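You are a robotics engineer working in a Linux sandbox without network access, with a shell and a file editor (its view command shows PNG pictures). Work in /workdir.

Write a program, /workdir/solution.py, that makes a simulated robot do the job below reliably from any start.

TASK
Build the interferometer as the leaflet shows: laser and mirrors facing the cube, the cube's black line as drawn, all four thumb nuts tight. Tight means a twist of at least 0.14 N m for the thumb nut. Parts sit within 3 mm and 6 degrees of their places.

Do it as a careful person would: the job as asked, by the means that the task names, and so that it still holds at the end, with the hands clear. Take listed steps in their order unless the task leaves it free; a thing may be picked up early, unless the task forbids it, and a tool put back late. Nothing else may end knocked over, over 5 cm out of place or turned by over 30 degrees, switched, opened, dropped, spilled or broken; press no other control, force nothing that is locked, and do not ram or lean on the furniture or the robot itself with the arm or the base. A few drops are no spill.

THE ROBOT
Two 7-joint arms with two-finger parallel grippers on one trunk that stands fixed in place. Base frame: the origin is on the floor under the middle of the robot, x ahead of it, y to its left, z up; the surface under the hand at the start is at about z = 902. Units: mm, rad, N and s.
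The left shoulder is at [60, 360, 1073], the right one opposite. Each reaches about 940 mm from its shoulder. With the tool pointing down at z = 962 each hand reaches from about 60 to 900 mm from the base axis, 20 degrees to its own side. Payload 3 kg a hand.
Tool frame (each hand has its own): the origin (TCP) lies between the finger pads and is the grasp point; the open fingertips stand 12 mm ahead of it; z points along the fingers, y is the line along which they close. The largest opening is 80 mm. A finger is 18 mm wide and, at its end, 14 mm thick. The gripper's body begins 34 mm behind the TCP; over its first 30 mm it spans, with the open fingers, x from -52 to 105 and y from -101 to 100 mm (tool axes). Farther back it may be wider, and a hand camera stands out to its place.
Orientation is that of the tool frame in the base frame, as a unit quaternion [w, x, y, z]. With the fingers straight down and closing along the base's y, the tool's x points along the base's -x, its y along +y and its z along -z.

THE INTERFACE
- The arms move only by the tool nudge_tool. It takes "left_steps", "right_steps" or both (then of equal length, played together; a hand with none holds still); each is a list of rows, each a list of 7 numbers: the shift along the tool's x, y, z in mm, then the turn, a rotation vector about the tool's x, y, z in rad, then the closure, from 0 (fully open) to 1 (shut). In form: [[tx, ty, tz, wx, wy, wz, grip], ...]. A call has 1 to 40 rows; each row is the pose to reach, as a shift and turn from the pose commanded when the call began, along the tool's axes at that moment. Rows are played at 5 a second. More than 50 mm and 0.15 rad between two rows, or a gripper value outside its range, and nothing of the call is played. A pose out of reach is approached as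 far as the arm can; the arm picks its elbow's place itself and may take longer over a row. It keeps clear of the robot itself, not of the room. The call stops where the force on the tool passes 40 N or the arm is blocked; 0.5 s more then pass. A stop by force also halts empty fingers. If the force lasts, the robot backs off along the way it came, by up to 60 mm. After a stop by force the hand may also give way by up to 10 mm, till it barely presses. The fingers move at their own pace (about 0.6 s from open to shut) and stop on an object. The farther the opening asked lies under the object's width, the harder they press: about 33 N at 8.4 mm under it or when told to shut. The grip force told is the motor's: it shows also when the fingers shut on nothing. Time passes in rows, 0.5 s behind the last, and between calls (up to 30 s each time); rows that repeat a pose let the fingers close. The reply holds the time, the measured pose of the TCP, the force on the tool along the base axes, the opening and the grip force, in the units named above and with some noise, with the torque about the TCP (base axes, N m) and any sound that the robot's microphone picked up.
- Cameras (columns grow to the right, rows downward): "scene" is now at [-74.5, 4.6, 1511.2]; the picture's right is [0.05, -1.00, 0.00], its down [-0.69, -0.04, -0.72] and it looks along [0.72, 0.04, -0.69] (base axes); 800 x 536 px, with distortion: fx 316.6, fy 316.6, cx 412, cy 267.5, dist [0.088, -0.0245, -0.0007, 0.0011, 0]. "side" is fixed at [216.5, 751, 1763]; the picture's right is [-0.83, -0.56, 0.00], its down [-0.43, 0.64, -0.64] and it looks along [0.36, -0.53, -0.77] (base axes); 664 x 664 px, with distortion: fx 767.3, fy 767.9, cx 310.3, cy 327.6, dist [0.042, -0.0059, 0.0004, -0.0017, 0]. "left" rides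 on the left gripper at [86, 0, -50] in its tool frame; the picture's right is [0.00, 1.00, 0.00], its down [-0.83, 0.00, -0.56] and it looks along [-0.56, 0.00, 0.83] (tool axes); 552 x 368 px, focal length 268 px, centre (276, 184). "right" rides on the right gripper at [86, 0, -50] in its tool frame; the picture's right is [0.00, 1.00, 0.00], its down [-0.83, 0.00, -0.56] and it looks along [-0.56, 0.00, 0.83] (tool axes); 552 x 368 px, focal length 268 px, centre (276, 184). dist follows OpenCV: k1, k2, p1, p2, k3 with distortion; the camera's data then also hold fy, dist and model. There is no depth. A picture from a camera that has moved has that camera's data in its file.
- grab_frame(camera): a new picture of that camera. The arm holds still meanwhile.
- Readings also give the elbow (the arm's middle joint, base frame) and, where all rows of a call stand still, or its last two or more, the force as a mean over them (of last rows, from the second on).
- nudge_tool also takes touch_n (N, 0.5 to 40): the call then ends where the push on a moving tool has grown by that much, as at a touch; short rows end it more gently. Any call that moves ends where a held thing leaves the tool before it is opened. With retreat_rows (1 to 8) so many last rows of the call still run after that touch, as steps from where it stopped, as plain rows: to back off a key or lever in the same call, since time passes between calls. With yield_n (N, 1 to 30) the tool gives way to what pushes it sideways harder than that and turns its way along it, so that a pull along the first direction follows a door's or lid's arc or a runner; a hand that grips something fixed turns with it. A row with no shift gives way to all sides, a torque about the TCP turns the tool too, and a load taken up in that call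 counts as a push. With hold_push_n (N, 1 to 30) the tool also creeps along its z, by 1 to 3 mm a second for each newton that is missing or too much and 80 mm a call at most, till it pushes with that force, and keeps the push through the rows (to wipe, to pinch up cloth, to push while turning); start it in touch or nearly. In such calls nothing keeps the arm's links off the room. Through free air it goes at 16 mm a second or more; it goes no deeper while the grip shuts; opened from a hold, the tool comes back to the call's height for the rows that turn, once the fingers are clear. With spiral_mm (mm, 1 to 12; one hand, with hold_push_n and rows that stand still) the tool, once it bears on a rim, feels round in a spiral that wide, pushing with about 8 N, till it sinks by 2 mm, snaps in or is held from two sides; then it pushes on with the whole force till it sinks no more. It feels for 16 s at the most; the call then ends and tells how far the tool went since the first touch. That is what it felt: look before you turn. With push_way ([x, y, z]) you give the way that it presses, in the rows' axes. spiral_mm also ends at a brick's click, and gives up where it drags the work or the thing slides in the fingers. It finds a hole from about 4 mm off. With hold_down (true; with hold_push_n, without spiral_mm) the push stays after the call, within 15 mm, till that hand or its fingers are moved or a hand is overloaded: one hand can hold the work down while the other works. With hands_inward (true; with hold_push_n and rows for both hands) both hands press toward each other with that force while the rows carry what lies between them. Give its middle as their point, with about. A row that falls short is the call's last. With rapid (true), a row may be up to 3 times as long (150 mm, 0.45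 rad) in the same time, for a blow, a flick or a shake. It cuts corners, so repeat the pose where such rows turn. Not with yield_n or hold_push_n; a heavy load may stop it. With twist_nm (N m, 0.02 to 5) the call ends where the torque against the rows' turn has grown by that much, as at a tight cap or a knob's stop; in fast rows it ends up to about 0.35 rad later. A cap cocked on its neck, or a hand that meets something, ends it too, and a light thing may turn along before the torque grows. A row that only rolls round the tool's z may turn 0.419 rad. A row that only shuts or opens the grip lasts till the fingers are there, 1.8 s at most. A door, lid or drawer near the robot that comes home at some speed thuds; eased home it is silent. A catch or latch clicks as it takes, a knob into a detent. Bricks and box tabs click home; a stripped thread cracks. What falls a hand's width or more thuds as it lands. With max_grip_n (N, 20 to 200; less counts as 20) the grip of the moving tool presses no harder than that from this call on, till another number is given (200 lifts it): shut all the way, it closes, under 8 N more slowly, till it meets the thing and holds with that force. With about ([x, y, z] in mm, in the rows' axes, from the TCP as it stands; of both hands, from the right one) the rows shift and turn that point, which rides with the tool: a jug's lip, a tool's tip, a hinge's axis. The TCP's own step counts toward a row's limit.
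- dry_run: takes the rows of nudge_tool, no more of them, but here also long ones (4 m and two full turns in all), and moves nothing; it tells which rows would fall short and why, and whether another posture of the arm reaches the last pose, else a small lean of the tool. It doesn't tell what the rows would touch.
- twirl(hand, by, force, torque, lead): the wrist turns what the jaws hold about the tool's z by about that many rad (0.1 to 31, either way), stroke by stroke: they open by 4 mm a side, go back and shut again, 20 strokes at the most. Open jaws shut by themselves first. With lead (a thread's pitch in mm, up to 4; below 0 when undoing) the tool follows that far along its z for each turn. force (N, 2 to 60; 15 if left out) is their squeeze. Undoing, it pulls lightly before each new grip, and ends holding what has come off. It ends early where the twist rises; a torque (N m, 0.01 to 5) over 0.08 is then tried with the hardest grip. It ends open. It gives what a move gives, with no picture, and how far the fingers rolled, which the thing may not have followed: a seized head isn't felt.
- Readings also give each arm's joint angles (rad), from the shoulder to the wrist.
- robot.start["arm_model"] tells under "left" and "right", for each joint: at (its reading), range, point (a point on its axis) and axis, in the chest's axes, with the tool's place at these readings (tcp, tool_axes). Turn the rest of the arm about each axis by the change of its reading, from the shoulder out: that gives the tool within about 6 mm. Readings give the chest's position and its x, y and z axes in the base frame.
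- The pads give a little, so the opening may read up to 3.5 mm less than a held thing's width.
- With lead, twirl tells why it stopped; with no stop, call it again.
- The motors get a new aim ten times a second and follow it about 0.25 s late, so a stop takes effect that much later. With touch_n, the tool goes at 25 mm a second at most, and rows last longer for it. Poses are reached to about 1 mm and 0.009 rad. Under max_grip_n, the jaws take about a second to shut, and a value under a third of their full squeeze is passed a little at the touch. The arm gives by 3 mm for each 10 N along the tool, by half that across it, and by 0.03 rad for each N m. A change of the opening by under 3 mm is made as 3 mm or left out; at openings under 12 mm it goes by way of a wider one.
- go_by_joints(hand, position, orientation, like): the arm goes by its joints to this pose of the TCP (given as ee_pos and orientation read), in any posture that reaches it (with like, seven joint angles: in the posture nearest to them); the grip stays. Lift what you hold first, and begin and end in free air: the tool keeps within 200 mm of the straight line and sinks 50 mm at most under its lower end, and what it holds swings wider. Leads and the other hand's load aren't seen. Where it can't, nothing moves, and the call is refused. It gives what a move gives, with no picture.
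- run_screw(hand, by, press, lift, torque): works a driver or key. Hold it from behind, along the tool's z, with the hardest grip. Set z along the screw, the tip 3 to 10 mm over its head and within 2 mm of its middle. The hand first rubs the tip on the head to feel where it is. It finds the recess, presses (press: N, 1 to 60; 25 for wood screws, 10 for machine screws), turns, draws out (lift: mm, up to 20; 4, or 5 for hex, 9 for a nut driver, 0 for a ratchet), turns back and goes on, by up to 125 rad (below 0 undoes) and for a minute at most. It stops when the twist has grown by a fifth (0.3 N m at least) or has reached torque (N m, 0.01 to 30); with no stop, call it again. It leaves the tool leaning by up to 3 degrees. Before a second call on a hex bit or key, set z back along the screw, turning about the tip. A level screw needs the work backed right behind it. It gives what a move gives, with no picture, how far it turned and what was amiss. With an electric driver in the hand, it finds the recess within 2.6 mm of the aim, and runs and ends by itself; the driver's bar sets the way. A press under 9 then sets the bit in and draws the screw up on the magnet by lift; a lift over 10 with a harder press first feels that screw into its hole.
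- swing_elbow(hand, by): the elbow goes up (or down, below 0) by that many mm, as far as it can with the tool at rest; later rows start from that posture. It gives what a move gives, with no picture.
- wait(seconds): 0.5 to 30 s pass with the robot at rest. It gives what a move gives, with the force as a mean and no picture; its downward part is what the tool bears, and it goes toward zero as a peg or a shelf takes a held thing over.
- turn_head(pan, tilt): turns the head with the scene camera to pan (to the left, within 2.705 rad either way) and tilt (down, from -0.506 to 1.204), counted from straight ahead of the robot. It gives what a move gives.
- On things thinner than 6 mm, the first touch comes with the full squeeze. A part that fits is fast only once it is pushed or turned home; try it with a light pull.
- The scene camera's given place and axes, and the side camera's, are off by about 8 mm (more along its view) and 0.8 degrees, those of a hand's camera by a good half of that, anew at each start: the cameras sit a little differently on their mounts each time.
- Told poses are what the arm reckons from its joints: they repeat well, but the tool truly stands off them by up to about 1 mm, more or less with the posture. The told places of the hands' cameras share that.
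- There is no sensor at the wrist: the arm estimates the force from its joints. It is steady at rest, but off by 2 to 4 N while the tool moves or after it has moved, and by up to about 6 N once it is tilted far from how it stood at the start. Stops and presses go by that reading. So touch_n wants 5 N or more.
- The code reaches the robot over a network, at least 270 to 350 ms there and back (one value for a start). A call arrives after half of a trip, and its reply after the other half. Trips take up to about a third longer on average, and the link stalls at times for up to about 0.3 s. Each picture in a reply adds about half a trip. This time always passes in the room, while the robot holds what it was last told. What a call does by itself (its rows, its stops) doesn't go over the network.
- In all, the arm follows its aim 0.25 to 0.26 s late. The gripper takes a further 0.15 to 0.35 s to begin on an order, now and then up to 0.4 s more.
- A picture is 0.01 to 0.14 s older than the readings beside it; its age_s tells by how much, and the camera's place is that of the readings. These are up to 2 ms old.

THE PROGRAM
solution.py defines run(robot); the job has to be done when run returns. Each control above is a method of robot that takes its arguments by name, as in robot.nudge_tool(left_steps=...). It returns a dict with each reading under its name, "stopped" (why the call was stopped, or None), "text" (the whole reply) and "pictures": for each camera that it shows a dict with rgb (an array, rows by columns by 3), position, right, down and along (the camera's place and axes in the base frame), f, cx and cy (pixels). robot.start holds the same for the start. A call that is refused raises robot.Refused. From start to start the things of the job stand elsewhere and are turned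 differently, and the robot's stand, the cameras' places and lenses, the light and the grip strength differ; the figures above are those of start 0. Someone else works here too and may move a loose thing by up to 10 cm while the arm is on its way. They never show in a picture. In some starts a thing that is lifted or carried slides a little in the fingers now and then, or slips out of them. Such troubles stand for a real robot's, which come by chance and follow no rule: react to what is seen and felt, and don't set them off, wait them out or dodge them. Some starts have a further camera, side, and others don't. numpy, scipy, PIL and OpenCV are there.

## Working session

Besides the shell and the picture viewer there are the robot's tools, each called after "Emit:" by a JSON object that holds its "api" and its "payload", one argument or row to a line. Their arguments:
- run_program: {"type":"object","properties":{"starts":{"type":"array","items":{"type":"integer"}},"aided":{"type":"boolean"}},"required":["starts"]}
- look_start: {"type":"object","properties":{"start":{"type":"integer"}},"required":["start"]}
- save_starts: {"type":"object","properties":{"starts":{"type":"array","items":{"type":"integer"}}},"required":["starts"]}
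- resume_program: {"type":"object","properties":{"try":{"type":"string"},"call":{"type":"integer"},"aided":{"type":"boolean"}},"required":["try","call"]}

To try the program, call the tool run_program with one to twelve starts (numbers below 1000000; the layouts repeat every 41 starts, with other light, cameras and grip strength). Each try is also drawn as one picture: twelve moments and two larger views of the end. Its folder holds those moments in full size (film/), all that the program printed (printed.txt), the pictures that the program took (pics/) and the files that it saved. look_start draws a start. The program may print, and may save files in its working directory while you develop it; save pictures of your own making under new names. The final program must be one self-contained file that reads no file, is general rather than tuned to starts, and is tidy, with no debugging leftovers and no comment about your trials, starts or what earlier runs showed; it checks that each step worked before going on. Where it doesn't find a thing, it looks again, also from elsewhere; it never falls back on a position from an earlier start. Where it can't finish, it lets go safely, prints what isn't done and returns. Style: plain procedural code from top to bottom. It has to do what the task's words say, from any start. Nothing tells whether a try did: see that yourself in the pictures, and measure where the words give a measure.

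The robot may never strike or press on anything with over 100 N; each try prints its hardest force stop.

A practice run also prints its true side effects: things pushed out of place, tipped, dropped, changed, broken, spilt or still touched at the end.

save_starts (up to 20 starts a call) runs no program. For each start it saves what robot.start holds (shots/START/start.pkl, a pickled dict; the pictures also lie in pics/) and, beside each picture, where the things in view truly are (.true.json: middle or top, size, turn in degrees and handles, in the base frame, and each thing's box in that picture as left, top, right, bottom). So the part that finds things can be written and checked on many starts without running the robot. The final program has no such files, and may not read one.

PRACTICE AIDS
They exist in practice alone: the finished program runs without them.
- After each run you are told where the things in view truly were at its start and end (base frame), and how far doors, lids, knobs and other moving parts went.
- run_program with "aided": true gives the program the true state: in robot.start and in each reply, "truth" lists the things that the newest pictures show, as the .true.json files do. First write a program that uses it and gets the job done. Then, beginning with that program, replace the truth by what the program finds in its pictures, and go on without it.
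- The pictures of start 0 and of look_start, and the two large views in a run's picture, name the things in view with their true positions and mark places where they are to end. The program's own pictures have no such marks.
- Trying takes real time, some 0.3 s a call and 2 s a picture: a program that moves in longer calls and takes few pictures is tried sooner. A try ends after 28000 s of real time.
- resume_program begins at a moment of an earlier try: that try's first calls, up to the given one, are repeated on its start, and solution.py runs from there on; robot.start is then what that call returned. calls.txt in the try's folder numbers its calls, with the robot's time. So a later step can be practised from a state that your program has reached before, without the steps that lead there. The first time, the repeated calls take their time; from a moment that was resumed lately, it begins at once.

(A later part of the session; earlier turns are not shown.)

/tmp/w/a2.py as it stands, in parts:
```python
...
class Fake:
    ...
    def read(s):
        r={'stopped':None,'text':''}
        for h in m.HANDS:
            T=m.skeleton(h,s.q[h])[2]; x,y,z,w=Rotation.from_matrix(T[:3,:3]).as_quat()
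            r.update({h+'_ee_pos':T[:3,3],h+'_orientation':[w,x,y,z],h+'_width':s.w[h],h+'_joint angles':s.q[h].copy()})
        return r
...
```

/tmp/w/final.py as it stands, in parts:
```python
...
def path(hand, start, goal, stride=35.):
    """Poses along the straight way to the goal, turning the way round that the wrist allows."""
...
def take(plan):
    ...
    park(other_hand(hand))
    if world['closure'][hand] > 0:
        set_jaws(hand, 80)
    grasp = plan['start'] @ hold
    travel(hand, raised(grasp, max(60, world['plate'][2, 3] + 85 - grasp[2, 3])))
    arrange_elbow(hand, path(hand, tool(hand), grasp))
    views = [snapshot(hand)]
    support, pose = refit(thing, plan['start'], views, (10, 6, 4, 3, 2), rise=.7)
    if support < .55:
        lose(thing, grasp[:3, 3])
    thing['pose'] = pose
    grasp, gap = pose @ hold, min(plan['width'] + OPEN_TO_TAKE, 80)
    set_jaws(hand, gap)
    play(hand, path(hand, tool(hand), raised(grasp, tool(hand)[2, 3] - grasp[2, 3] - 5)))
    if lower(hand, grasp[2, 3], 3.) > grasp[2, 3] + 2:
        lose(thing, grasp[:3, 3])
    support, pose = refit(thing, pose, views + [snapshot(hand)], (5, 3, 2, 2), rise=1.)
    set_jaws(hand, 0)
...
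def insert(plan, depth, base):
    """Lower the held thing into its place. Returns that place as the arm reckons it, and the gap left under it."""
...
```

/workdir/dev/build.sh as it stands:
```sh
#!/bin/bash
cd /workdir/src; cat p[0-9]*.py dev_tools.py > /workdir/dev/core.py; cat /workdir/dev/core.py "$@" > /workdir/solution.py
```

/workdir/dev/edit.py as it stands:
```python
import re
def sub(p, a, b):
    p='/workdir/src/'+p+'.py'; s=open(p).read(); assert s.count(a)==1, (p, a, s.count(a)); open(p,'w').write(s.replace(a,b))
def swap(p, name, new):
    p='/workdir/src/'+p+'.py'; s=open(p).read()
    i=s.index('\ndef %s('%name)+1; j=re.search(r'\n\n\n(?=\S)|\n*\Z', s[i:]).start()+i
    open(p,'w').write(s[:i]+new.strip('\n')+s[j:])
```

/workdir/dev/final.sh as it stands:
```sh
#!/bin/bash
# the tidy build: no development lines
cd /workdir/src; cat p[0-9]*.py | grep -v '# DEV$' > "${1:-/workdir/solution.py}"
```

```bash
cd /tmp/w; cat > a5.py <<'E'
import re, glob, collections, numpy as np
np.set_printoptions(precision=2, suppress=True, linewidth=200)
P=[];T=collections.defaultdict(list);L=[]
for f in sorted(glob.glob('/workdir/runs/0[23]*_start*/log.txt')):
    if int(f.split('/')[-2][:3])<24: continue
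    lines=open(f).read().split('\n'); last={}
    for i,line in enumerate(lines):
        r=re.match(r'plate (\w+) ([\d.]+)',line)
        if r: last[r.group(1)]=float(r.group(2))
        r=re.match(r'\d+ ([a-z ]+) (left|right) (True|False) [\d.]+ ([\d.]+)',line)
        if r:
            q=re.match(r'  fit \d+ ([\d.]+)',lines[i+1])
            if q:
                T[r.group(1)].append(float(q.group(1)))
                if .4<float(q.group(1))<.6: L.append((f[14:-8],r.group(1),q.group(1),lines[i+2][:50]))
    P+=list(last.values())
print('plate',np.sort(P)[:12],len(P))
for k in sorted(T): print(k.ljust(15),len(T[k]),np.array([x for x in sorted(T[k]) if x>.4][:10]))
for l in L: print(l)
E
python3 a5.py
```

```text
plate [0.83 0.85 0.85 0.86 0.87 0.87 0.88 0.89 0.89 0.89 0.89 0.89] 158
cell mount      187 [0.6  0.6  0.6  0.62 0.64 0.65 0.65 0.65 0.65 0.65]
clamp bridge    87 [0.69 0.73 0.76 0.79 0.8  0.81 0.82 0.82 0.82 0.82]
laser head      108 [0.62 0.65 0.73 0.77 0.79 0.79 0.8  0.8  0.81 0.82]
laser riser     84 [0.7  0.73 0.75 0.77 0.78 0.78 0.79 0.8  0.8  0.8 ]
lens cell       82 [0.56 0.58 0.6  0.64 0.66 0.69 0.69 0.69 0.7  0.7 ]
lens holder     92 [0.6  0.64 0.66 0.67 0.69 0.7  0.71 0.72 0.72 0.72]
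mirror cell     172 [0.51 0.58 0.6  0.68 0.69 0.69 0.69 0.71 0.71 0.71]
prism table     116 [0.56 0.65 0.67 0.68 0.69 0.72 0.73 0.73 0.76 0.76]
splitter cube   91 [0.82 0.82 0.85 0.85 0.86 0.86 0.86 0.86 0.87 0.87]
thumb nut       392 [0.42 0.43 0.44 0.47 0.49 0.57 0.59 0.63 0.63 0.63]
viewing screen  86 [0.48 0.51 0.53 0.53 0.54 0.54 0.54 0.55 0.57 0.58]
('024_start18', 'viewing screen', '0.53', 'TROUBLE (15,): the viewing screen is not where it ')
('025_start22', 'thumb nut', '0.57', '  fit 82 0.68 254.0 [ 0.1  0.1 -0.5  1.8 -0.3 -4.4')
('025_start27', 'thumb nut', '0.42', 'TROUBLE (2,): the thumb nut is not where it should')
('025_start27', 'thumb nut', '0.44', 'TROUBLE (2,): the thumb nut is not where it should')
('025_start27', 'thumb nut', '0.43', 'TROUBLE (2,): the thumb nut is not where it should')
('025_start27', 'thumb nut', '0.47', 'TROUBLE (2,): the thumb nut is not where it should')
('026_start47', 'viewing screen', '0.54', 'TROUBLE (15,): the viewing screen is not where it ')
('026_start49', 'viewing screen', '0.51', 'TROUBLE (15,): the viewing screen is not where it ')
('026_start54', 'viewing screen', '0.53', 'TROUBLE (15,): the viewing screen is not where it ')
('033_start18', 'viewing screen', '0.54', 'TROUBLE (15,): the viewing screen is not where it ')
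('033_start41', 'viewing screen', '0.59', '  fit 141 0.6 415.0 [-0.8  0.1 -0.6  0.   0.5  0.2')
('034_start59', 'mirror cell', '0.58', '  fit 48 0.72 168.0 [-1.8 -0.9 -1.1 -1.1  1.   0.7')
('034_start60', 'viewing screen', '0.54', 'TROUBLE (15,): the viewing screen is not where it ')
('034_start60', 'viewing screen', '0.58', '  fit 120 0.56 412.0 [ 0.4 -0.1 -0.6 -0.3  0.2 -0.')
('034_start64', 'mirror cell', '0.51', 'TROUBLE (4,): the mirror cell is not where it shou')
('034_start70', 'thumb nut', '0.49', 'TROUBLE (12,): the thumb nut is not where it shoul')
('034_start70', 'viewing screen', '0.57', '  fit 125 0.57 440.0 [ 0.1  0.3 -0.1  0.3 -0.1  0.')
('036_start59', 'lens cell', '0.56', '  fit 90 0.64 292.0 [-0.9  0.   0.1  0.2  1.3  1.9')
('036_start70', 'viewing screen', '0.48', 'TROUBLE (15,): the viewing screen is not where it ')
('036_start87', 'lens cell', '0.58', '  fit 100 0.58 290.0 [ 1.  -0.2  0.  -0.  -0.6  0.')
('036_start89', 'viewing screen', '0.59', '  fit 96 0.59 418.0 [ 0.2 -0.  -0.3  0.  -0.1 -0. ')
('037_start64', 'prism table', '0.56', '  fit 67 0.61 443.0 [-0.2 -0.1 -0.7 -0.1  0.9 -0.4')
('037_start64', 'thumb nut', '0.59', '  fit 103 0.52 251.0 [-0.1 -0.2  0.5 -0.2 -0.1  7.')
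('037_start93', 'viewing screen', '0.55', 'TROUBLE (15,): the viewing screen is not where it ')
```

```bash
cd /tmp/w; sed -i 's/if x>.4\]\[:10\]/if x<.62]/; s/^for l in L: print(l)//' a5.py; python3 a5.py; cd /workdir/runs; grep -A12 "^15 viewing" 036_start70/log.txt | cut -c1-160 | head -30; ls 036_start70/k1[01]*
```

```text
plate [0.83 0.85 0.85 0.86 0.87 0.87 0.88 0.89 0.89 0.89 0.89 0.89] 158
cell mount      187 [0.08 0.11 0.15 0.16 0.2  0.21 0.21 0.22 0.23 0.24 0.6  0.6  0.6 ]
clamp bridge    87 []
laser head      108 [0.17]
laser riser     84 []
lens cell       82 [0.56 0.58 0.6 ]
lens holder     92 [0.19 0.22 0.6 ]
mirror cell     172 [0.51 0.58 0.6 ]
prism table     116 [0.56]
splitter cube   91 []
thumb nut       392 [0.24 0.33 0.33 0.4  0.42 0.43 0.44 0.47 0.49 0.57 0.59]
viewing screen  86 [0.48 0.51 0.53 0.53 0.54 0.54 0.54 0.55 0.57 0.58 0.59 0.59 0.6  0.6  0.6 ]
15 viewing screen left True 0.41 4.0 [ 0.    0.   39.75] tilts [0. 0.]  
  fit 104 0.48 254.0 [-1.6 -0.5  0.  -0.4  0.6  0. ]
TROUBLE (15,): the viewing screen is not where it should be 546 [-188.3  376.2   87.3] [-134.8 -375.6  320.4]
  found viewing screen 0.74 [-188.8  375.8  -11.2    0.7   -0.2   99.9]
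15 viewing screen left True 0.45 4.0 [ 0.    0.   39.75] tilts [1. 0.]  
  fit 106 0.74 256.0 [ 0.   0.7 -0.2  0.3  0.1 -0.1]
  fit 107 0.62 443.0 [-0.3  0.1 -1.2 -0.1 -0.7  0.1]
  held 3.6 0.7 176.0 [ 0.1 -0.1 -0.  -0.1  0.  -0.2]
  held 3.6 0.56 178.0 [-0.   0.   0.1 -0.2 -0.6 -0.2]
  held 3.6 0.6 177.0 [ 0.1 -0.   0.2  0.  -0.5 -0.1]
  target 109 0.77 199.0 [ 0.5  -0.12 -0.08] [ 0. -0.  0. -0. -0. -0.]
  gap -0.38 [2.3, -1.9, -0.5]
  fit 110 0.64 245.0 [-0.7 -0.  -1.  -0.1 -0.3 -0.8]
inspect [0.75 0.72 0.75 0.74 0.73 0.72 0.65 0.91 0.67 0.76 0.75 0.66 0.77 0.75 0.72 0.61 0.98] [ 885. 1298.  454.  381.  795.  580.  992.  503.  623.  486.  442
036_start70/k100_fit.jpg
036_start70/k101_held.jpg
036_start70/k102_above.jpg
036_start70/k103_fit.jpg
036_start70/k104_fit.jpg
036_start70/k105_found.jpg
036_start70/k106_fit.jpg
036_start70/k107_fit.jpg
036_start70/k108_held.jpg
036_start70/k109_above.jpg
036_start70/k110_fit.jpg
036_start70/k111_end.jpg
```

```bash
cd /tmp/w; cat > e5.py <<'E'
import sys; sys.path.insert(0,'/workdir/dev')
from edit import *
sub('p8', "    if support < .55:\n", "    if support < (.55 if 'thread' in thing['model'] else .42):\n")
E
python3 e5.py; /workdir/dev/build.sh; /workdir/dev/final.sh /tmp/w/final.py; python3 /workdir/dev/lint.py /tmp/w/final.py; tail -3 /workdir/solution.py
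```

```text
unused top ['run']
             opening=opening(view['hand']), truth=world['last'].get('truth'))
    pickle.dump(d, open(f"h{world.get('calls', 0):04d}_{tag}.pkl", 'wb'))
WIDE, NOSCREW = (), False
```

Emit:
{"api": "run_program", "payload": {
  "starts": [101,142,135,103,104,105,106,107,108,109,110,111],
  "aided": false
}}

```text
start 101: the program ran to its end; ended at 2474 s after 893 calls; force stops 0; side effects: none; picture: runs/043_start101/film.png
truly, at the start (base frame, mm): cell mount middle [397.0, 34.0, 922.0], turned -40.0 degrees; cell mount middle [593.0, -227.0, 924.0], turned 63.0 degrees; mirror cell middle [692.0, -265.0, 933.0], turned -91.0 degrees; mirror cell middle [691.0, -320.0, 933.0], turned -91.0 degrees; lens cell middle [693.0, -210.0, 933.0], turned -91.0 degrees; lens holder middle [805.0, 355.0, 922.0], turned -28.0 degrees; prism table middle [597.0, 383.0, 918.0], turned 37.0 degrees; splitter cube middle [897.0, 448.0, 913.0], turned -144.0 degrees; viewing screen middle [367.0, 416.0, 934.0], turned -165.0 degrees; laser riser middle [565.0, 507.0, 917.0], turned -168.0 degrees; laser head middle [660.0, 469.0, 916.0], turned 40.0 degrees; clamp bridge middle [518.0, 393.0, 920.0], turned 101.0 degrees; thumb nut middle [357.0, -289.0, 910.0], turned 10.0 degrees; thumb nut middle [524.0, -197.0, 912.0], turned -21.0 degrees; thumb nut middle [440.0, -52.0, 910.0], turned 65.0 degrees; thumb nut middle [617.0, -132.0, 912.0], turned 21.0 degrees
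truly, at the end (base frame, mm): cell mount middle [688.0, 63.0, 934.0], turned 0.0 degrees; cell mount middle [585.0, -41.0, 934.0], turned -90.0 degrees; mirror cell middle [585.0, -12.0, 959.0], turned -89.0 degrees; mirror cell middle [660.0, 63.0, 959.0], turned 1.0 degrees; lens cell middle [585.0, 128.0, 959.0], turned -89.0 degrees; lens holder middle [585.0, 128.0, 934.0], turned -89.0 degrees; prism table middle [585.0, 63.0, 928.0], turned -90.0 degrees; splitter cube middle [585.0, 63.0, 952.0], turned 90.0 degrees; viewing screen middle [512.0, 63.0, 946.0], turned 90.0 degrees; laser riser middle [585.0, 211.0, 927.0], turned -90.0 degrees; laser head middle [585.0, 206.0, 952.0], turned -90.0 degrees; clamp bridge middle [585.0, 211.0, 956.0], turned 90.0 degrees; thumb nut middle [561.0, 210.0, 985.0], turned -123.0 degrees; thumb nut middle [585.0, -64.0, 932.0], turned -35.0 degrees; thumb nut middle [608.0, 210.0, 985.0], turned 19.0 degrees; thumb nut middle [712.0, 63.0, 932.0], turned 89.0 degrees
Trouble: the splitter cube slipped out of the fingers.
The interferometer is built.

start 142: the program ran to its end; ended at 2457 s after 865 calls; force stops 0; side effects: none; picture: runs/043_start142/film.png
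truly, at the start (base frame, mm): cell mount middle [397.0, 34.0, 922.0], turned -40.0 degrees; cell mount middle [593.0, -227.0, 924.0], turned 63.0 degrees; mirror cell middle [692.0, -265.0, 933.0], turned -91.0 degrees; mirror cell middle [691.0, -320.0, 933.0], turned -91.0 degrees; lens cell middle [693.0, -210.0, 933.0], turned -91.0 degrees; lens holder middle [805.0, 355.0, 922.0], turned -28.0 degrees; prism table middle [597.0, 383.0, 918.0], turned 37.0 degrees; splitter cube middle [897.0, 448.0, 913.0], turned -144.0 degrees; viewing screen middle [367.0, 416.0, 934.0], turned -165.0 degrees; laser riser middle [565.0, 507.0, 917.0], turned -168.0 degrees; laser head middle [661.0, 469.0, 916.0], turned 40.0 degrees; clamp bridge middle [518.0, 393.0, 920.0], turned 101.0 degrees; thumb nut middle [357.0, -289.0, 910.0], turned 10.0 degrees; thumb nut middle [524.0, -197.0, 912.0], turned -21.0 degrees; thumb nut middle [440.0, -52.0, 910.0], turned 65.0 degrees; thumb nut middle [617.0, -132.0, 912.0], turned 21.0 degrees
truly, at the end (base frame, mm): cell mount middle [688.0, 63.0, 934.0], turned 1.0 degrees; cell mount middle [585.0, -41.0, 934.0], turned -90.0 degrees; mirror cell middle [584.0, -13.0, 959.0], turned -90.0 degrees; mirror cell middle [660.0, 63.0, 959.0], turned 0.0 degrees; lens cell middle [585.0, 127.0, 959.0], turned -90.0 degrees; lens holder middle [585.0, 127.0, 934.0], turned -90.0 degrees; prism table middle [585.0, 63.0, 928.0], turned -90.0 degrees; splitter cube middle [585.0, 63.0, 952.0], turned -90.0 degrees; viewing screen middle [512.0, 63.0, 946.0], turned 90.0 degrees; laser riser middle [585.0, 211.0, 927.0], turned -90.0 degrees; laser head middle [586.0, 206.0, 952.0], turned -89.0 degrees; clamp bridge middle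 [586.0, 210.0, 956.0], turned 90.0 degrees; thumb nut middle [562.0, 210.0, 985.0], turned -163.0 degrees; thumb nut middle [585.0, -64.0, 932.0], turned -44.0 degrees; thumb nut middle [609.0, 210.0, 985.0], turned 9.0 degrees; thumb nut middle [712.0, 63.0, 932.0], turned 79.0 degrees
Trouble: the laser head is not where it should be.
The interferometer is built.

start 135: the program ran to its end; ended at 2322 s after 846 calls; force stops 0; side effects: none; picture: runs/043_start135/film.png
truly, at the start (base frame, mm): cell mount middle [545.0, -374.0, 924.0], turned -31.0 degrees; cell mount middle [421.0, -533.0, 924.0], turned 162.0 degrees; mirror cell middle [647.0, -448.0, 933.0], turned -95.0 degrees; mirror cell middle [643.0, -503.0, 933.0], turned -95.0 degrees; lens cell middle [652.0, -393.0, 933.0], turned -95.0 degrees; lens holder middle [610.0, 160.0, 924.0], turned -105.0 degrees; prism table middle [336.0, 41.0, 916.0], turned 128.0 degrees; splitter cube middle [699.0, 213.0, 915.0], turned -44.0 degrees; viewing screen middle [365.0, 182.0, 934.0], turned 102.0 degrees; laser riser middle [811.0, 367.0, 915.0], turned -110.0 degrees; laser head middle [625.0, 257.0, 916.0], turned -72.0 degrees; clamp bridge middle [917.0, 204.0, 918.0], turned 63.0 degrees; thumb nut middle [416.0, -106.0, 910.0], turned -56.0 degrees; thumb nut middle [379.0, -325.0, 910.0], turned -128.0 degrees; thumb nut middle [624.0, -310.0, 912.0], turned -18.0 degrees; thumb nut middle [545.0, -448.0, 912.0], turned 108.0 degrees
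truly, at the end (base frame, mm): cell mount middle [688.0, -137.0, 934.0], turned 0.0 degrees; cell mount middle [585.0, -240.0, 934.0], turned -91.0 degrees; mirror cell middle [585.0, -211.0, 959.0], turned -90.0 degrees; mirror cell middle [660.0, -138.0, 959.0], turned 0.0 degrees; lens cell middle [584.0, -72.0, 959.0], turned -90.0 degrees; lens holder middle [585.0, -72.0, 934.0], turned -90.0 degrees; prism table middle [585.0, -137.0, 928.0], turned 90.0 degrees; splitter cube middle [584.0, -138.0, 952.0], turned -90.0 degrees; viewing screen middle [512.0, -137.0, 946.0], turned 90.0 degrees; laser riser middle [584.0, 9.0, 927.0], turned -90.0 degrees; laser head middle [585.0, 5.0, 952.0], turned -90.0 degrees; clamp bridge middle [585.0, 9.0, 956.0], turned -90.0 degrees; thumb nut middle [712.0, -137.0, 932.0], turned -146.0 degrees; thumb nut middle [562.0, 10.0, 985.0], turned -118.0 degrees; thumb nut middle [609.0, 10.0, 985.0], turned -69.0 degrees; thumb nut middle [585.0, -264.0, 932.0], turned 118.0 degrees
The interferometer is built.

start 103: the program ran to its end; ended at 2403 s after 841 calls; force stops 0; side effects: none; picture: runs/043_start103/film.png
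truly, at the start (base frame, mm): cell mount middle [537.0, -218.0, 924.0], turned 166.0 degrees; cell mount middle [409.0, -65.0, 922.0], turned -28.0 degrees; mirror cell middle [696.0, -214.0, 933.0], turned -97.0 degrees; mirror cell middle [689.0, -269.0, 933.0], turned -97.0 degrees; lens cell middle [703.0, -160.0, 933.0], turned -97.0 degrees; lens holder middle [402.0, 232.0, 922.0], turned -151.0 degrees; prism table middle [514.0, 357.0, 918.0], turned 80.0 degrees; splitter cube middle [704.0, 396.0, 915.0], turned 112.0 degrees; viewing screen middle [475.0, 294.0, 936.0], turned -176.0 degrees; laser riser middle [855.0, 413.0, 915.0], turned -78.0 degrees; laser head middle [610.0, 344.0, 916.0], turned 22.0 degrees; clamp bridge middle [598.0, 545.0, 920.0], turned -40.0 degrees; thumb nut middle [372.0, -291.0, 910.0], turned 55.0 degrees; thumb nut middle [793.0, -386.0, 910.0], turned 164.0 degrees; thumb nut middle [699.0, -408.0, 910.0], turned -176.0 degrees; thumb nut middle [636.0, -384.0, 910.0], turned -29.0 degrees
truly, at the end (base frame, mm): cell mount middle [585.0, -41.0, 934.0], turned -90.0 degrees; cell mount middle [688.0, 63.0, 934.0], turned 0.0 degrees; mirror cell middle [585.0, -12.0, 959.0], turned -90.0 degrees; mirror cell middle [660.0, 63.0, 959.0], turned 1.0 degrees; lens cell middle [586.0, 128.0, 959.0], turned -91.0 degrees; lens holder middle [585.0, 128.0, 934.0], turned -90.0 degrees; prism table middle [585.0, 63.0, 928.0], turned -90.0 degrees; splitter cube middle [585.0, 62.0, 952.0], turned 91.0 degrees; viewing screen middle [512.0, 63.0, 946.0], turned 90.0 degrees; laser riser middle [585.0, 210.0, 927.0], turned 90.0 degrees; laser head middle [585.0, 206.0, 952.0], turned -90.0 degrees; clamp bridge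 middle [585.0, 210.0, 956.0], turned -90.0 degrees; thumb nut middle [562.0, 210.0, 985.0], turned -47.0 degrees; thumb nut middle [609.0, 210.0, 985.0], turned 74.0 degrees; thumb nut middle [585.0, -64.0, 932.0], turned -177.0 degrees; thumb nut middle [712.0, 63.0, 932.0], turned -67.0 degrees
The interferometer is built.

start 104: the program ran to its end; ended at 2334 s after 815 calls; force stops 0; side effects: none; picture: runs/043_start104/film.png
truly, at the start (base frame, mm): cell mount middle [463.0, -350.0, 922.0], turned -98.0 degrees; cell mount middle [606.0, -310.0, 924.0], turned 93.0 degrees; mirror cell middle [749.0, -254.0, 933.0], turned -90.0 degrees; mirror cell middle [749.0, -309.0, 933.0], turned -90.0 degrees; lens cell middle [749.0, -199.0, 933.0], turned -90.0 degrees; lens holder middle [460.0, 53.0, 922.0], turned 120.0 degrees; prism table middle [867.0, 360.0, 916.0], turned 103.0 degrees; splitter cube middle [486.0, 141.0, 913.0], turned -141.0 degrees; viewing screen middle [802.0, 424.0, 936.0], turned -20.0 degrees; laser riser middle [441.0, 444.0, 915.0], turned 172.0 degrees; laser head middle [704.0, 307.0, 916.0], turned -48.0 degrees; clamp bridge middle [668.0, 542.0, 918.0], turned 179.0 degrees; thumb nut middle [719.0, -456.0, 910.0], turned 165.0 degrees; thumb nut middle [452.0, -161.0, 910.0], turned -151.0 degrees; thumb nut middle [782.0, -380.0, 912.0], turned 42.0 degrees; thumb nut middle [593.0, -190.0, 912.0], turned 45.0 degrees
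truly, at the end (base frame, mm): cell mount middle [635.0, -91.0, 934.0], turned -90.0 degrees; cell mount middle [738.0, 12.0, 934.0], turned 0.0 degrees; mirror cell middle [635.0, -62.0, 959.0], turned -90.0 degrees; mirror cell middle [710.0, 12.0, 959.0], turned 1.0 degrees; lens cell middle [635.0, 78.0, 959.0], turned -90.0 degrees; lens holder middle [635.0, 78.0, 934.0], turned 90.0 degrees; prism table middle [635.0, 12.0, 928.0], turned -90.0 degrees; splitter cube middle [635.0, 13.0, 952.0], turned -90.0 degrees; viewing screen middle [562.0, 13.0, 946.0], turned -90.0 degrees; laser riser middle [636.0, 160.0, 927.0], turned 88.0 degrees; laser head middle [636.0, 156.0, 952.0], turned -91.0 degrees; clamp bridge middle [636.0, 160.0, 956.0], turned 90.0 degrees; thumb nut middle [635.0, -114.0, 932.0], turned 171.0 degrees; thumb nut middle [762.0, 13.0, 932.0], turned -114.0 degrees; thumb nut middle [612.0, 160.0, 985.0], turned 27.0 degrees; thumb nut middle [659.0, 160.0, 985.0], turned 35.0 degrees
Trouble: the cell mount is not where it should be.
The interferometer is built.

start 105: the program ran to its end; ended at 2578 s after 924 calls; force stops 0; side effects: none; picture: runs/043_start105/film.png
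truly, at the start (base frame, mm): cell mount middle [567.0, -331.0, 924.0], turned 71.0 degrees; cell mount middle [395.0, -219.0, 922.0], turned 56.0 degrees; mirror cell middle [664.0, -289.0, 933.0], turned -88.0 degrees; mirror cell middle [667.0, -344.0, 933.0], turned -88.0 degrees; lens cell middle [662.0, -234.0, 933.0], turned -88.0 degrees; lens holder middle [698.0, 331.0, 924.0], turned -120.0 degrees; prism table middle [552.0, 496.0, 918.0], turned 118.0 degrees; splitter cube middle [701.0, 452.0, 915.0], turned -93.0 degrees; viewing screen middle [633.0, 252.0, 936.0], turned 159.0 degrees; laser riser middle [480.0, 368.0, 917.0], turned -48.0 degrees; laser head middle [953.0, 409.0, 914.0], turned 59.0 degrees; clamp bridge middle [781.0, 359.0, 920.0], turned -104.0 degrees; thumb nut middle [430.0, 45.0, 910.0], turned -137.0 degrees; thumb nut middle [683.0, -456.0, 910.0], turned -108.0 degrees; thumb nut middle [498.0, -105.0, 910.0], turned -111.0 degrees; thumb nut middle [745.0, -338.0, 912.0], turned -57.0 degrees
truly, at the end (base frame, mm): cell mount middle [738.0, 13.0, 934.0], turned 0.0 degrees; cell mount middle [635.0, -91.0, 934.0], turned -90.0 degrees; mirror cell middle [635.0, -62.0, 959.0], turned -90.0 degrees; mirror cell middle [710.0, 13.0, 959.0], turned 0.0 degrees; lens cell middle [634.0, 79.0, 959.0], turned -90.0 degrees; lens holder middle [635.0, 78.0, 934.0], turned -90.0 degrees; prism table middle [635.0, 12.0, 928.0], turned 90.0 degrees; splitter cube middle [635.0, 12.0, 952.0], turned -90.0 degrees; viewing screen middle [562.0, 12.0, 946.0], turned 90.0 degrees; laser riser middle [636.0, 159.0, 927.0], turned -90.0 degrees; laser head middle [635.0, 155.0, 952.0], turned -90.0 degrees; clamp bridge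 middle [636.0, 159.0, 956.0], turned -90.0 degrees; thumb nut middle [762.0, 13.0, 932.0], turned -99.0 degrees; thumb nut middle [635.0, -114.0, 932.0], turned -115.0 degrees; thumb nut middle [659.0, 160.0, 985.0], turned -74.0 degrees; thumb nut middle [612.0, 160.0, 985.0], turned -77.0 degrees
Trouble: the mirror cell slipped out of the fingers.
Trouble: the thumb nut is not where it should be.
Trouble: the thumb nut slipped out of the fingers.
The interferometer is built.

start 106: the program ran to its end; ended at 2391 s after 819 calls; force stops 0; side effects: none; picture: runs/043_start106/film.png
truly, at the start (base frame, mm): cell mount middle [590.0, -429.0, 924.0], turned 52.0 degrees; cell mount middle [365.0, -433.0, 922.0], turned 49.0 degrees; mirror cell middle [704.0, -380.0, 933.0], turned -109.0 degrees; mirror cell middle [686.0, -432.0, 933.0], turned -109.0 degrees; lens cell middle [721.0, -328.0, 933.0], turned -109.0 degrees; lens holder middle [622.0, 407.0, 924.0], turned 57.0 degrees; prism table middle [731.0, 314.0, 918.0], turned -47.0 degrees; splitter cube middle [494.0, -14.0, 913.0], turned 121.0 degrees; viewing screen middle [389.0, -5.0, 934.0], turned -15.0 degrees; laser riser middle [443.0, 269.0, 915.0], turned 81.0 degrees; laser head middle [930.0, 359.0, 914.0], turned 56.0 degrees; clamp bridge middle [685.0, 169.0, 920.0], turned -81.0 degrees; thumb nut middle [519.0, -136.0, 910.0], turned 3.0 degrees; thumb nut middle [397.0, -316.0, 910.0], turned 91.0 degrees; thumb nut middle [493.0, -81.0, 910.0], turned 173.0 degrees; thumb nut middle [946.0, -426.0, 910.0], turned -156.0 degrees
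truly, at the end (base frame, mm): cell mount middle [738.0, -87.0, 934.0], turned 0.0 degrees; cell mount middle [634.0, -190.0, 934.0], turned -90.0 degrees; mirror cell middle [634.0, -161.0, 959.0], turned -90.0 degrees; mirror cell middle [710.0, -87.0, 959.0], turned 0.0 degrees; lens cell middle [634.0, -21.0, 959.0], turned -90.0 degrees; lens holder middle [635.0, -22.0, 934.0], turned 90.0 degrees; prism table middle [635.0, -87.0, 928.0], turned -90.0 degrees; splitter cube middle [635.0, -87.0, 952.0], turned 90.0 degrees; viewing screen middle [562.0, -87.0, 946.0], turned -90.0 degrees; laser riser middle [635.0, 60.0, 927.0], turned 90.0 degrees; laser head middle [635.0, 56.0, 952.0], turned -90.0 degrees; clamp bridge middle [635.0, 60.0, 956.0], turned -91.0 degrees; thumb nut middle [658.0, 60.0, 985.0], turned 49.0 degrees; thumb nut middle [635.0, -214.0, 932.0], turned 83.0 degrees; thumb nut middle [762.0, -87.0, 932.0], turned 21.0 degrees; thumb nut middle [611.0, 60.0, 985.0], turned 145.0 degrees
The interferometer is built.

start 107: the program ran to its end; ended at 2234 s after 782 calls; force stops 0; side effects: none; picture: runs/043_start107/film.png
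truly, at the start (base frame, mm): cell mount middle [502.0, -285.0, 924.0], turned 83.0 degrees; cell mount middle [378.0, -264.0, 922.0], turned 177.0 degrees; mirror cell middle [709.0, -264.0, 933.0], turned -91.0 degrees; mirror cell middle [708.0, -319.0, 933.0], turned -91.0 degrees; lens cell middle [710.0, -209.0, 933.0], turned -91.0 degrees; lens holder middle [438.0, 93.0, 922.0], turned 76.0 degrees; prism table middle [501.0, 415.0, 918.0], turned -33.0 degrees; splitter cube middle [501.0, 252.0, 915.0], turned -93.0 degrees; viewing screen middle [403.0, 174.0, 934.0], turned 15.0 degrees; laser riser middle [619.0, 344.0, 917.0], turned -23.0 degrees; laser head middle [802.0, 318.0, 914.0], turned -144.0 degrees; clamp bridge middle [529.0, 335.0, 920.0], turned 159.0 degrees; thumb nut middle [394.0, 10.0, 910.0], turned -160.0 degrees; thumb nut middle [355.0, -131.0, 910.0], turned -102.0 degrees; thumb nut middle [389.0, -88.0, 910.0], turned 172.0 degrees; thumb nut middle [631.0, -270.0, 912.0], turned 172.0 degrees
truly, at the end (base frame, mm): cell mount middle [688.0, 12.0, 934.0], turned 1.0 degrees; cell mount middle [585.0, -91.0, 934.0], turned -90.0 degrees; mirror cell middle [586.0, -63.0, 959.0], turned -90.0 degrees; mirror cell middle [660.0, 12.0, 959.0], turned 1.0 degrees; lens cell middle [585.0, 77.0, 959.0], turned -89.0 degrees; lens holder middle [585.0, 78.0, 934.0], turned 91.0 degrees; prism table middle [585.0, 12.0, 928.0], turned 90.0 degrees; splitter cube middle [585.0, 12.0, 952.0], turned -90.0 degrees; viewing screen middle [512.0, 13.0, 946.0], turned -90.0 degrees; laser riser middle [584.0, 160.0, 927.0], turned -90.0 degrees; laser head middle [584.0, 156.0, 952.0], turned -90.0 degrees; clamp bridge middle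 [584.0, 160.0, 956.0], turned 90.0 degrees; thumb nut middle [585.0, -114.0, 932.0], turned 168.0 degrees; thumb nut middle [609.0, 160.0, 985.0], turned -83.0 degrees; thumb nut middle [712.0, 13.0, 932.0], turned 84.0 degrees; thumb nut middle [562.0, 160.0, 985.0], turned 152.0 degrees
Trouble: the cell mount is not where it should be.
The interferometer is built.

start 108: the program ran to its end; ended at 2356 s after 815 calls; force stops 0; side effects: none; picture: runs/043_start108/film.png
truly, at the start (base frame, mm): cell mount middle [578.0, -323.0, 924.0], turned 110.0 degrees; cell mount middle [397.0, -416.0, 922.0], turned -174.0 degrees; mirror cell middle [729.0, -379.0, 933.0], turned -93.0 degrees; mirror cell middle [726.0, -434.0, 933.0], turned -93.0 degrees; lens cell middle [731.0, -324.0, 933.0], turned -93.0 degrees; lens holder middle [391.0, 45.0, 922.0], turned -5.0 degrees; prism table middle [709.0, 185.0, 918.0], turned 59.0 degrees; splitter cube middle [459.0, 7.0, 913.0], turned 149.0 degrees; viewing screen middle [482.0, 195.0, 934.0], turned -67.0 degrees; laser riser middle [714.0, 268.0, 917.0], turned -5.0 degrees; laser head middle [886.0, 230.0, 914.0], turned -116.0 degrees; clamp bridge middle [392.0, 310.0, 918.0], turned 78.0 degrees; thumb nut middle [757.0, -568.0, 910.0], turned -29.0 degrees; thumb nut middle [404.0, -252.0, 910.0], turned 55.0 degrees; thumb nut middle [467.0, -443.0, 910.0], turned 21.0 degrees; thumb nut middle [725.0, -502.0, 912.0], turned 81.0 degrees
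truly, at the end (base frame, mm): cell mount middle [738.0, -87.0, 934.0], turned 0.0 degrees; cell mount middle [635.0, -190.0, 934.0], turned -90.0 degrees; mirror cell middle [635.0, -162.0, 959.0], turned -90.0 degrees; mirror cell middle [709.0, -87.0, 959.0], turned 0.0 degrees; lens cell middle [635.0, -22.0, 959.0], turned -90.0 degrees; lens holder middle [635.0, -22.0, 934.0], turned -90.0 degrees; prism table middle [635.0, -87.0, 928.0], turned 90.0 degrees; splitter cube middle [635.0, -88.0, 952.0], turned 90.0 degrees; viewing screen middle [562.0, -87.0, 946.0], turned -90.0 degrees; laser riser middle [635.0, 59.0, 927.0], turned -90.0 degrees; laser head middle [635.0, 55.0, 952.0], turned -90.0 degrees; clamp bridge middle [635.0, 60.0, 956.0], turned 89.0 degrees; thumb nut middle [611.0, 60.0, 985.0], turned -38.0 degrees; thumb nut middle [635.0, -214.0, 932.0], turned 22.0 degrees; thumb nut middle [762.0, -87.0, 932.0], turned -25.0 degrees; thumb nut middle [659.0, 60.0, 985.0], turned 72.0 degrees
Trouble: the cell mount is not where it should be.
The interferometer is built.

start 109: the program ran to its end; ended at 2344 s after 830 calls; force stops 0; side effects: none; picture: runs/043_start109/film.png
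truly, at the start (base frame, mm): cell mount middle [490.0, 44.0, 922.0], turned 61.0 degrees; cell mount middle [595.0, -365.0, 924.0], turned 125.0 degrees; mirror cell middle [778.0, -262.0, 933.0], turned -89.0 degrees; mirror cell middle [779.0, -317.0, 933.0], turned -89.0 degrees; lens cell middle [777.0, -207.0, 933.0], turned -89.0 degrees; lens holder middle [752.0, 350.0, 924.0], turned -45.0 degrees; prism table middle [499.0, 508.0, 916.0], turned 157.0 degrees; splitter cube middle [606.0, 355.0, 915.0], turned 159.0 degrees; viewing screen middle [630.0, 513.0, 936.0], turned -9.0 degrees; laser riser middle [441.0, 198.0, 915.0], turned 3.0 degrees; laser head middle [874.0, 356.0, 915.0], turned -34.0 degrees; clamp bridge middle [488.0, 302.0, 918.0], turned -41.0 degrees; thumb nut middle [675.0, -186.0, 912.0], turned 11.0 degrees; thumb nut middle [445.0, -211.0, 910.0], turned 142.0 degrees; thumb nut middle [489.0, -307.0, 910.0], turned 123.0 degrees; thumb nut middle [617.0, -195.0, 912.0], turned 14.0 degrees
truly, at the end (base frame, mm): cell mount middle [788.0, 63.0, 934.0], turned 0.0 degrees; cell mount middle [685.0, -40.0, 934.0], turned -90.0 degrees; mirror cell middle [760.0, 64.0, 959.0], turned 0.0 degrees; mirror cell middle [685.0, -12.0, 959.0], turned -90.0 degrees; lens cell middle [686.0, 128.0, 959.0], turned -90.0 degrees; lens holder middle [685.0, 128.0, 934.0], turned -90.0 degrees; prism table middle [686.0, 63.0, 928.0], turned 90.0 degrees; splitter cube middle [686.0, 63.0, 952.0], turned 90.0 degrees; viewing screen middle [612.0, 63.0, 946.0], turned -90.0 degrees; laser riser middle [685.0, 210.0, 927.0], turned 90.0 degrees; laser head middle [685.0, 205.0, 952.0], turned -90.0 degrees; clamp bridge middle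 [685.0, 210.0, 956.0], turned -90.0 degrees; thumb nut middle [812.0, 63.0, 932.0], turned 15.0 degrees; thumb nut middle [685.0, -64.0, 932.0], turned 121.0 degrees; thumb nut middle [662.0, 210.0, 985.0], turned 53.0 degrees; thumb nut middle [709.0, 210.0, 985.0], turned 33.0 degrees
The interferometer is built.

start 110: the program ran to its end; ended at 2428 s after 872 calls; force stops 0; side effects: none; picture: runs/043_start110/film.png
truly, at the start (base frame, mm): cell mount middle [483.0, -427.0, 922.0], turned -100.0 degrees; cell mount middle [966.0, -277.0, 922.0], turned 54.0 degrees; mirror cell middle [810.0, -287.0, 933.0], turned -90.0 degrees; mirror cell middle [810.0, -342.0, 933.0], turned -90.0 degrees; lens cell middle [810.0, -232.0, 933.0], turned -90.0 degrees; lens holder middle [525.0, -18.0, 922.0], turned -119.0 degrees; prism table middle [442.0, 410.0, 916.0], turned -174.0 degrees; splitter cube middle [440.0, 53.0, 913.0], turned 129.0 degrees; viewing screen middle [610.0, 545.0, 934.0], turned 163.0 degrees; laser riser middle [524.0, 318.0, 917.0], turned -45.0 degrees; laser head middle [729.0, 338.0, 916.0], turned 145.0 degrees; clamp bridge middle [744.0, 425.0, 920.0], turned 136.0 degrees; thumb nut middle [507.0, -289.0, 910.0], turned 153.0 degrees; thumb nut middle [500.0, 43.0, 910.0], turned -96.0 degrees; thumb nut middle [649.0, -236.0, 912.0], turned 111.0 degrees; thumb nut middle [717.0, -207.0, 912.0], turned -6.0 degrees
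truly, at the end (base frame, mm): cell mount middle [788.0, 13.0, 934.0], turned 0.0 degrees; cell mount middle [685.0, -90.0, 934.0], turned -91.0 degrees; mirror cell middle [685.0, -62.0, 959.0], turned -90.0 degrees; mirror cell middle [760.0, 13.0, 959.0], turned 0.0 degrees; lens cell middle [685.0, 78.0, 959.0], turned -90.0 degrees; lens holder middle [685.0, 78.0, 934.0], turned -90.0 degrees; prism table middle [686.0, 12.0, 928.0], turned 90.0 degrees; splitter cube middle [686.0, 12.0, 952.0], turned 90.0 degrees; viewing screen middle [612.0, 12.0, 946.0], turned 90.0 degrees; laser riser middle [686.0, 160.0, 927.0], turned -90.0 degrees; laser head middle [686.0, 156.0, 952.0], turned -90.0 degrees; clamp bridge middle [685.0, 160.0, 956.0], turned 90.0 degrees; thumb nut middle [685.0, -114.0, 932.0], turned 119.0 degrees; thumb nut middle [812.0, 13.0, 932.0], turned 125.0 degrees; thumb nut middle [709.0, 160.0, 985.0], turned 81.0 degrees; thumb nut middle [662.0, 160.0, 985.0], turned -34.0 degrees
Trouble: the laser riser is not where it should be.
The interferometer is built.

start 111: the program ran to its end; ended at 2666 s after 948 calls; force stops 0; side effects: none; picture: runs/043_start111/film.png
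truly, at the start (base frame, mm): cell mount middle [467.0, 246.0, 922.0], turned 124.0 degrees; cell mount middle [442.0, 118.0, 922.0], turned 125.0 degrees; mirror cell middle [699.0, -184.0, 933.0], turned -52.0 degrees; mirror cell middle [732.0, -228.0, 933.0], turned -52.0 degrees; lens cell middle [665.0, -141.0, 933.0], turned -52.0 degrees; lens holder middle [761.0, 488.0, 924.0], turned 19.0 degrees; prism table middle [565.0, 384.0, 918.0], turned -23.0 degrees; splitter cube middle [573.0, 655.0, 913.0], turned -103.0 degrees; viewing screen middle [445.0, 488.0, 934.0], turned -81.0 degrees; laser riser middle [676.0, 525.0, 917.0], turned -129.0 degrees; laser head middle [456.0, 384.0, 914.0], turned 145.0 degrees; clamp bridge middle [760.0, 398.0, 920.0], turned 31.0 degrees; thumb nut middle [764.0, -47.0, 912.0], turned -16.0 degrees; thumb nut middle [586.0, -104.0, 912.0], turned -113.0 degrees; thumb nut middle [891.0, -164.0, 910.0], turned 161.0 degrees; thumb nut middle [453.0, -330.0, 910.0], turned 37.0 degrees
truly, at the end (base frame, mm): cell mount middle [635.0, 9.0, 934.0], turned -90.0 degrees; cell mount middle [739.0, 113.0, 934.0], turned 0.0 degrees; mirror cell middle [634.0, 37.0, 959.0], turned -89.0 degrees; mirror cell middle [710.0, 113.0, 959.0], turned 0.0 degrees; lens cell middle [636.0, 179.0, 959.0], turned 91.0 degrees; lens holder middle [636.0, 178.0, 934.0], turned -89.0 degrees; prism table middle [635.0, 113.0, 928.0], turned -90.0 degrees; splitter cube middle [636.0, 112.0, 952.0], turned -90.0 degrees; viewing screen middle [562.0, 112.0, 946.0], turned -90.0 degrees; laser riser middle [634.0, 260.0, 927.0], turned -90.0 degrees; laser head middle [634.0, 257.0, 952.0], turned -90.0 degrees; clamp bridge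 middle [634.0, 260.0, 956.0], turned -90.0 degrees; thumb nut middle [612.0, 260.0, 985.0], turned -23.0 degrees; thumb nut middle [635.0, -14.0, 932.0], turned 179.0 degrees; thumb nut middle [659.0, 260.0, 985.0], turned -169.0 degrees; thumb nut middle [762.0, 113.0, 932.0], turned 125.0 degrees
Trouble: no thumb nut can be taken.
Trouble: no thumb nut can be taken.
The interferometer is built.
```

```bash
cd /workdir; ls; wc -l src/*.py solution.py; grep -n "Trouble\|no thumb" runs/043_start111/log.txt | head -30; wc -l runs/043_start111/log.txt
```

```text
dev
pics
runs
shots
solution.py
src
start0
v
    56 src/dev_tools.py
   189 src/p1.py
   125 src/p2.py
   187 src/p3.py
   221 src/p4.py
   213 src/p5.py
   235 src/p6.py
   384 src/p7.py
   523 src/p8.py
    25 src/tail_collect.py
    39 src/tail_exp.py
     6 src/tail_step.py
     1 src/tail_stress.py
  2133 solution.py
  4337 total
238:TROUBLE (12,): no thumb nut can be taken 730 [ 24.1 148.6 143.4] [-135.7 -376.6  319.5]
241:TROUBLE (12,): no thumb nut can be taken 743 [-129.5  315.9  320.2] [  66.3 -191.   240.8]
429 runs/043_start111/log.txt
```

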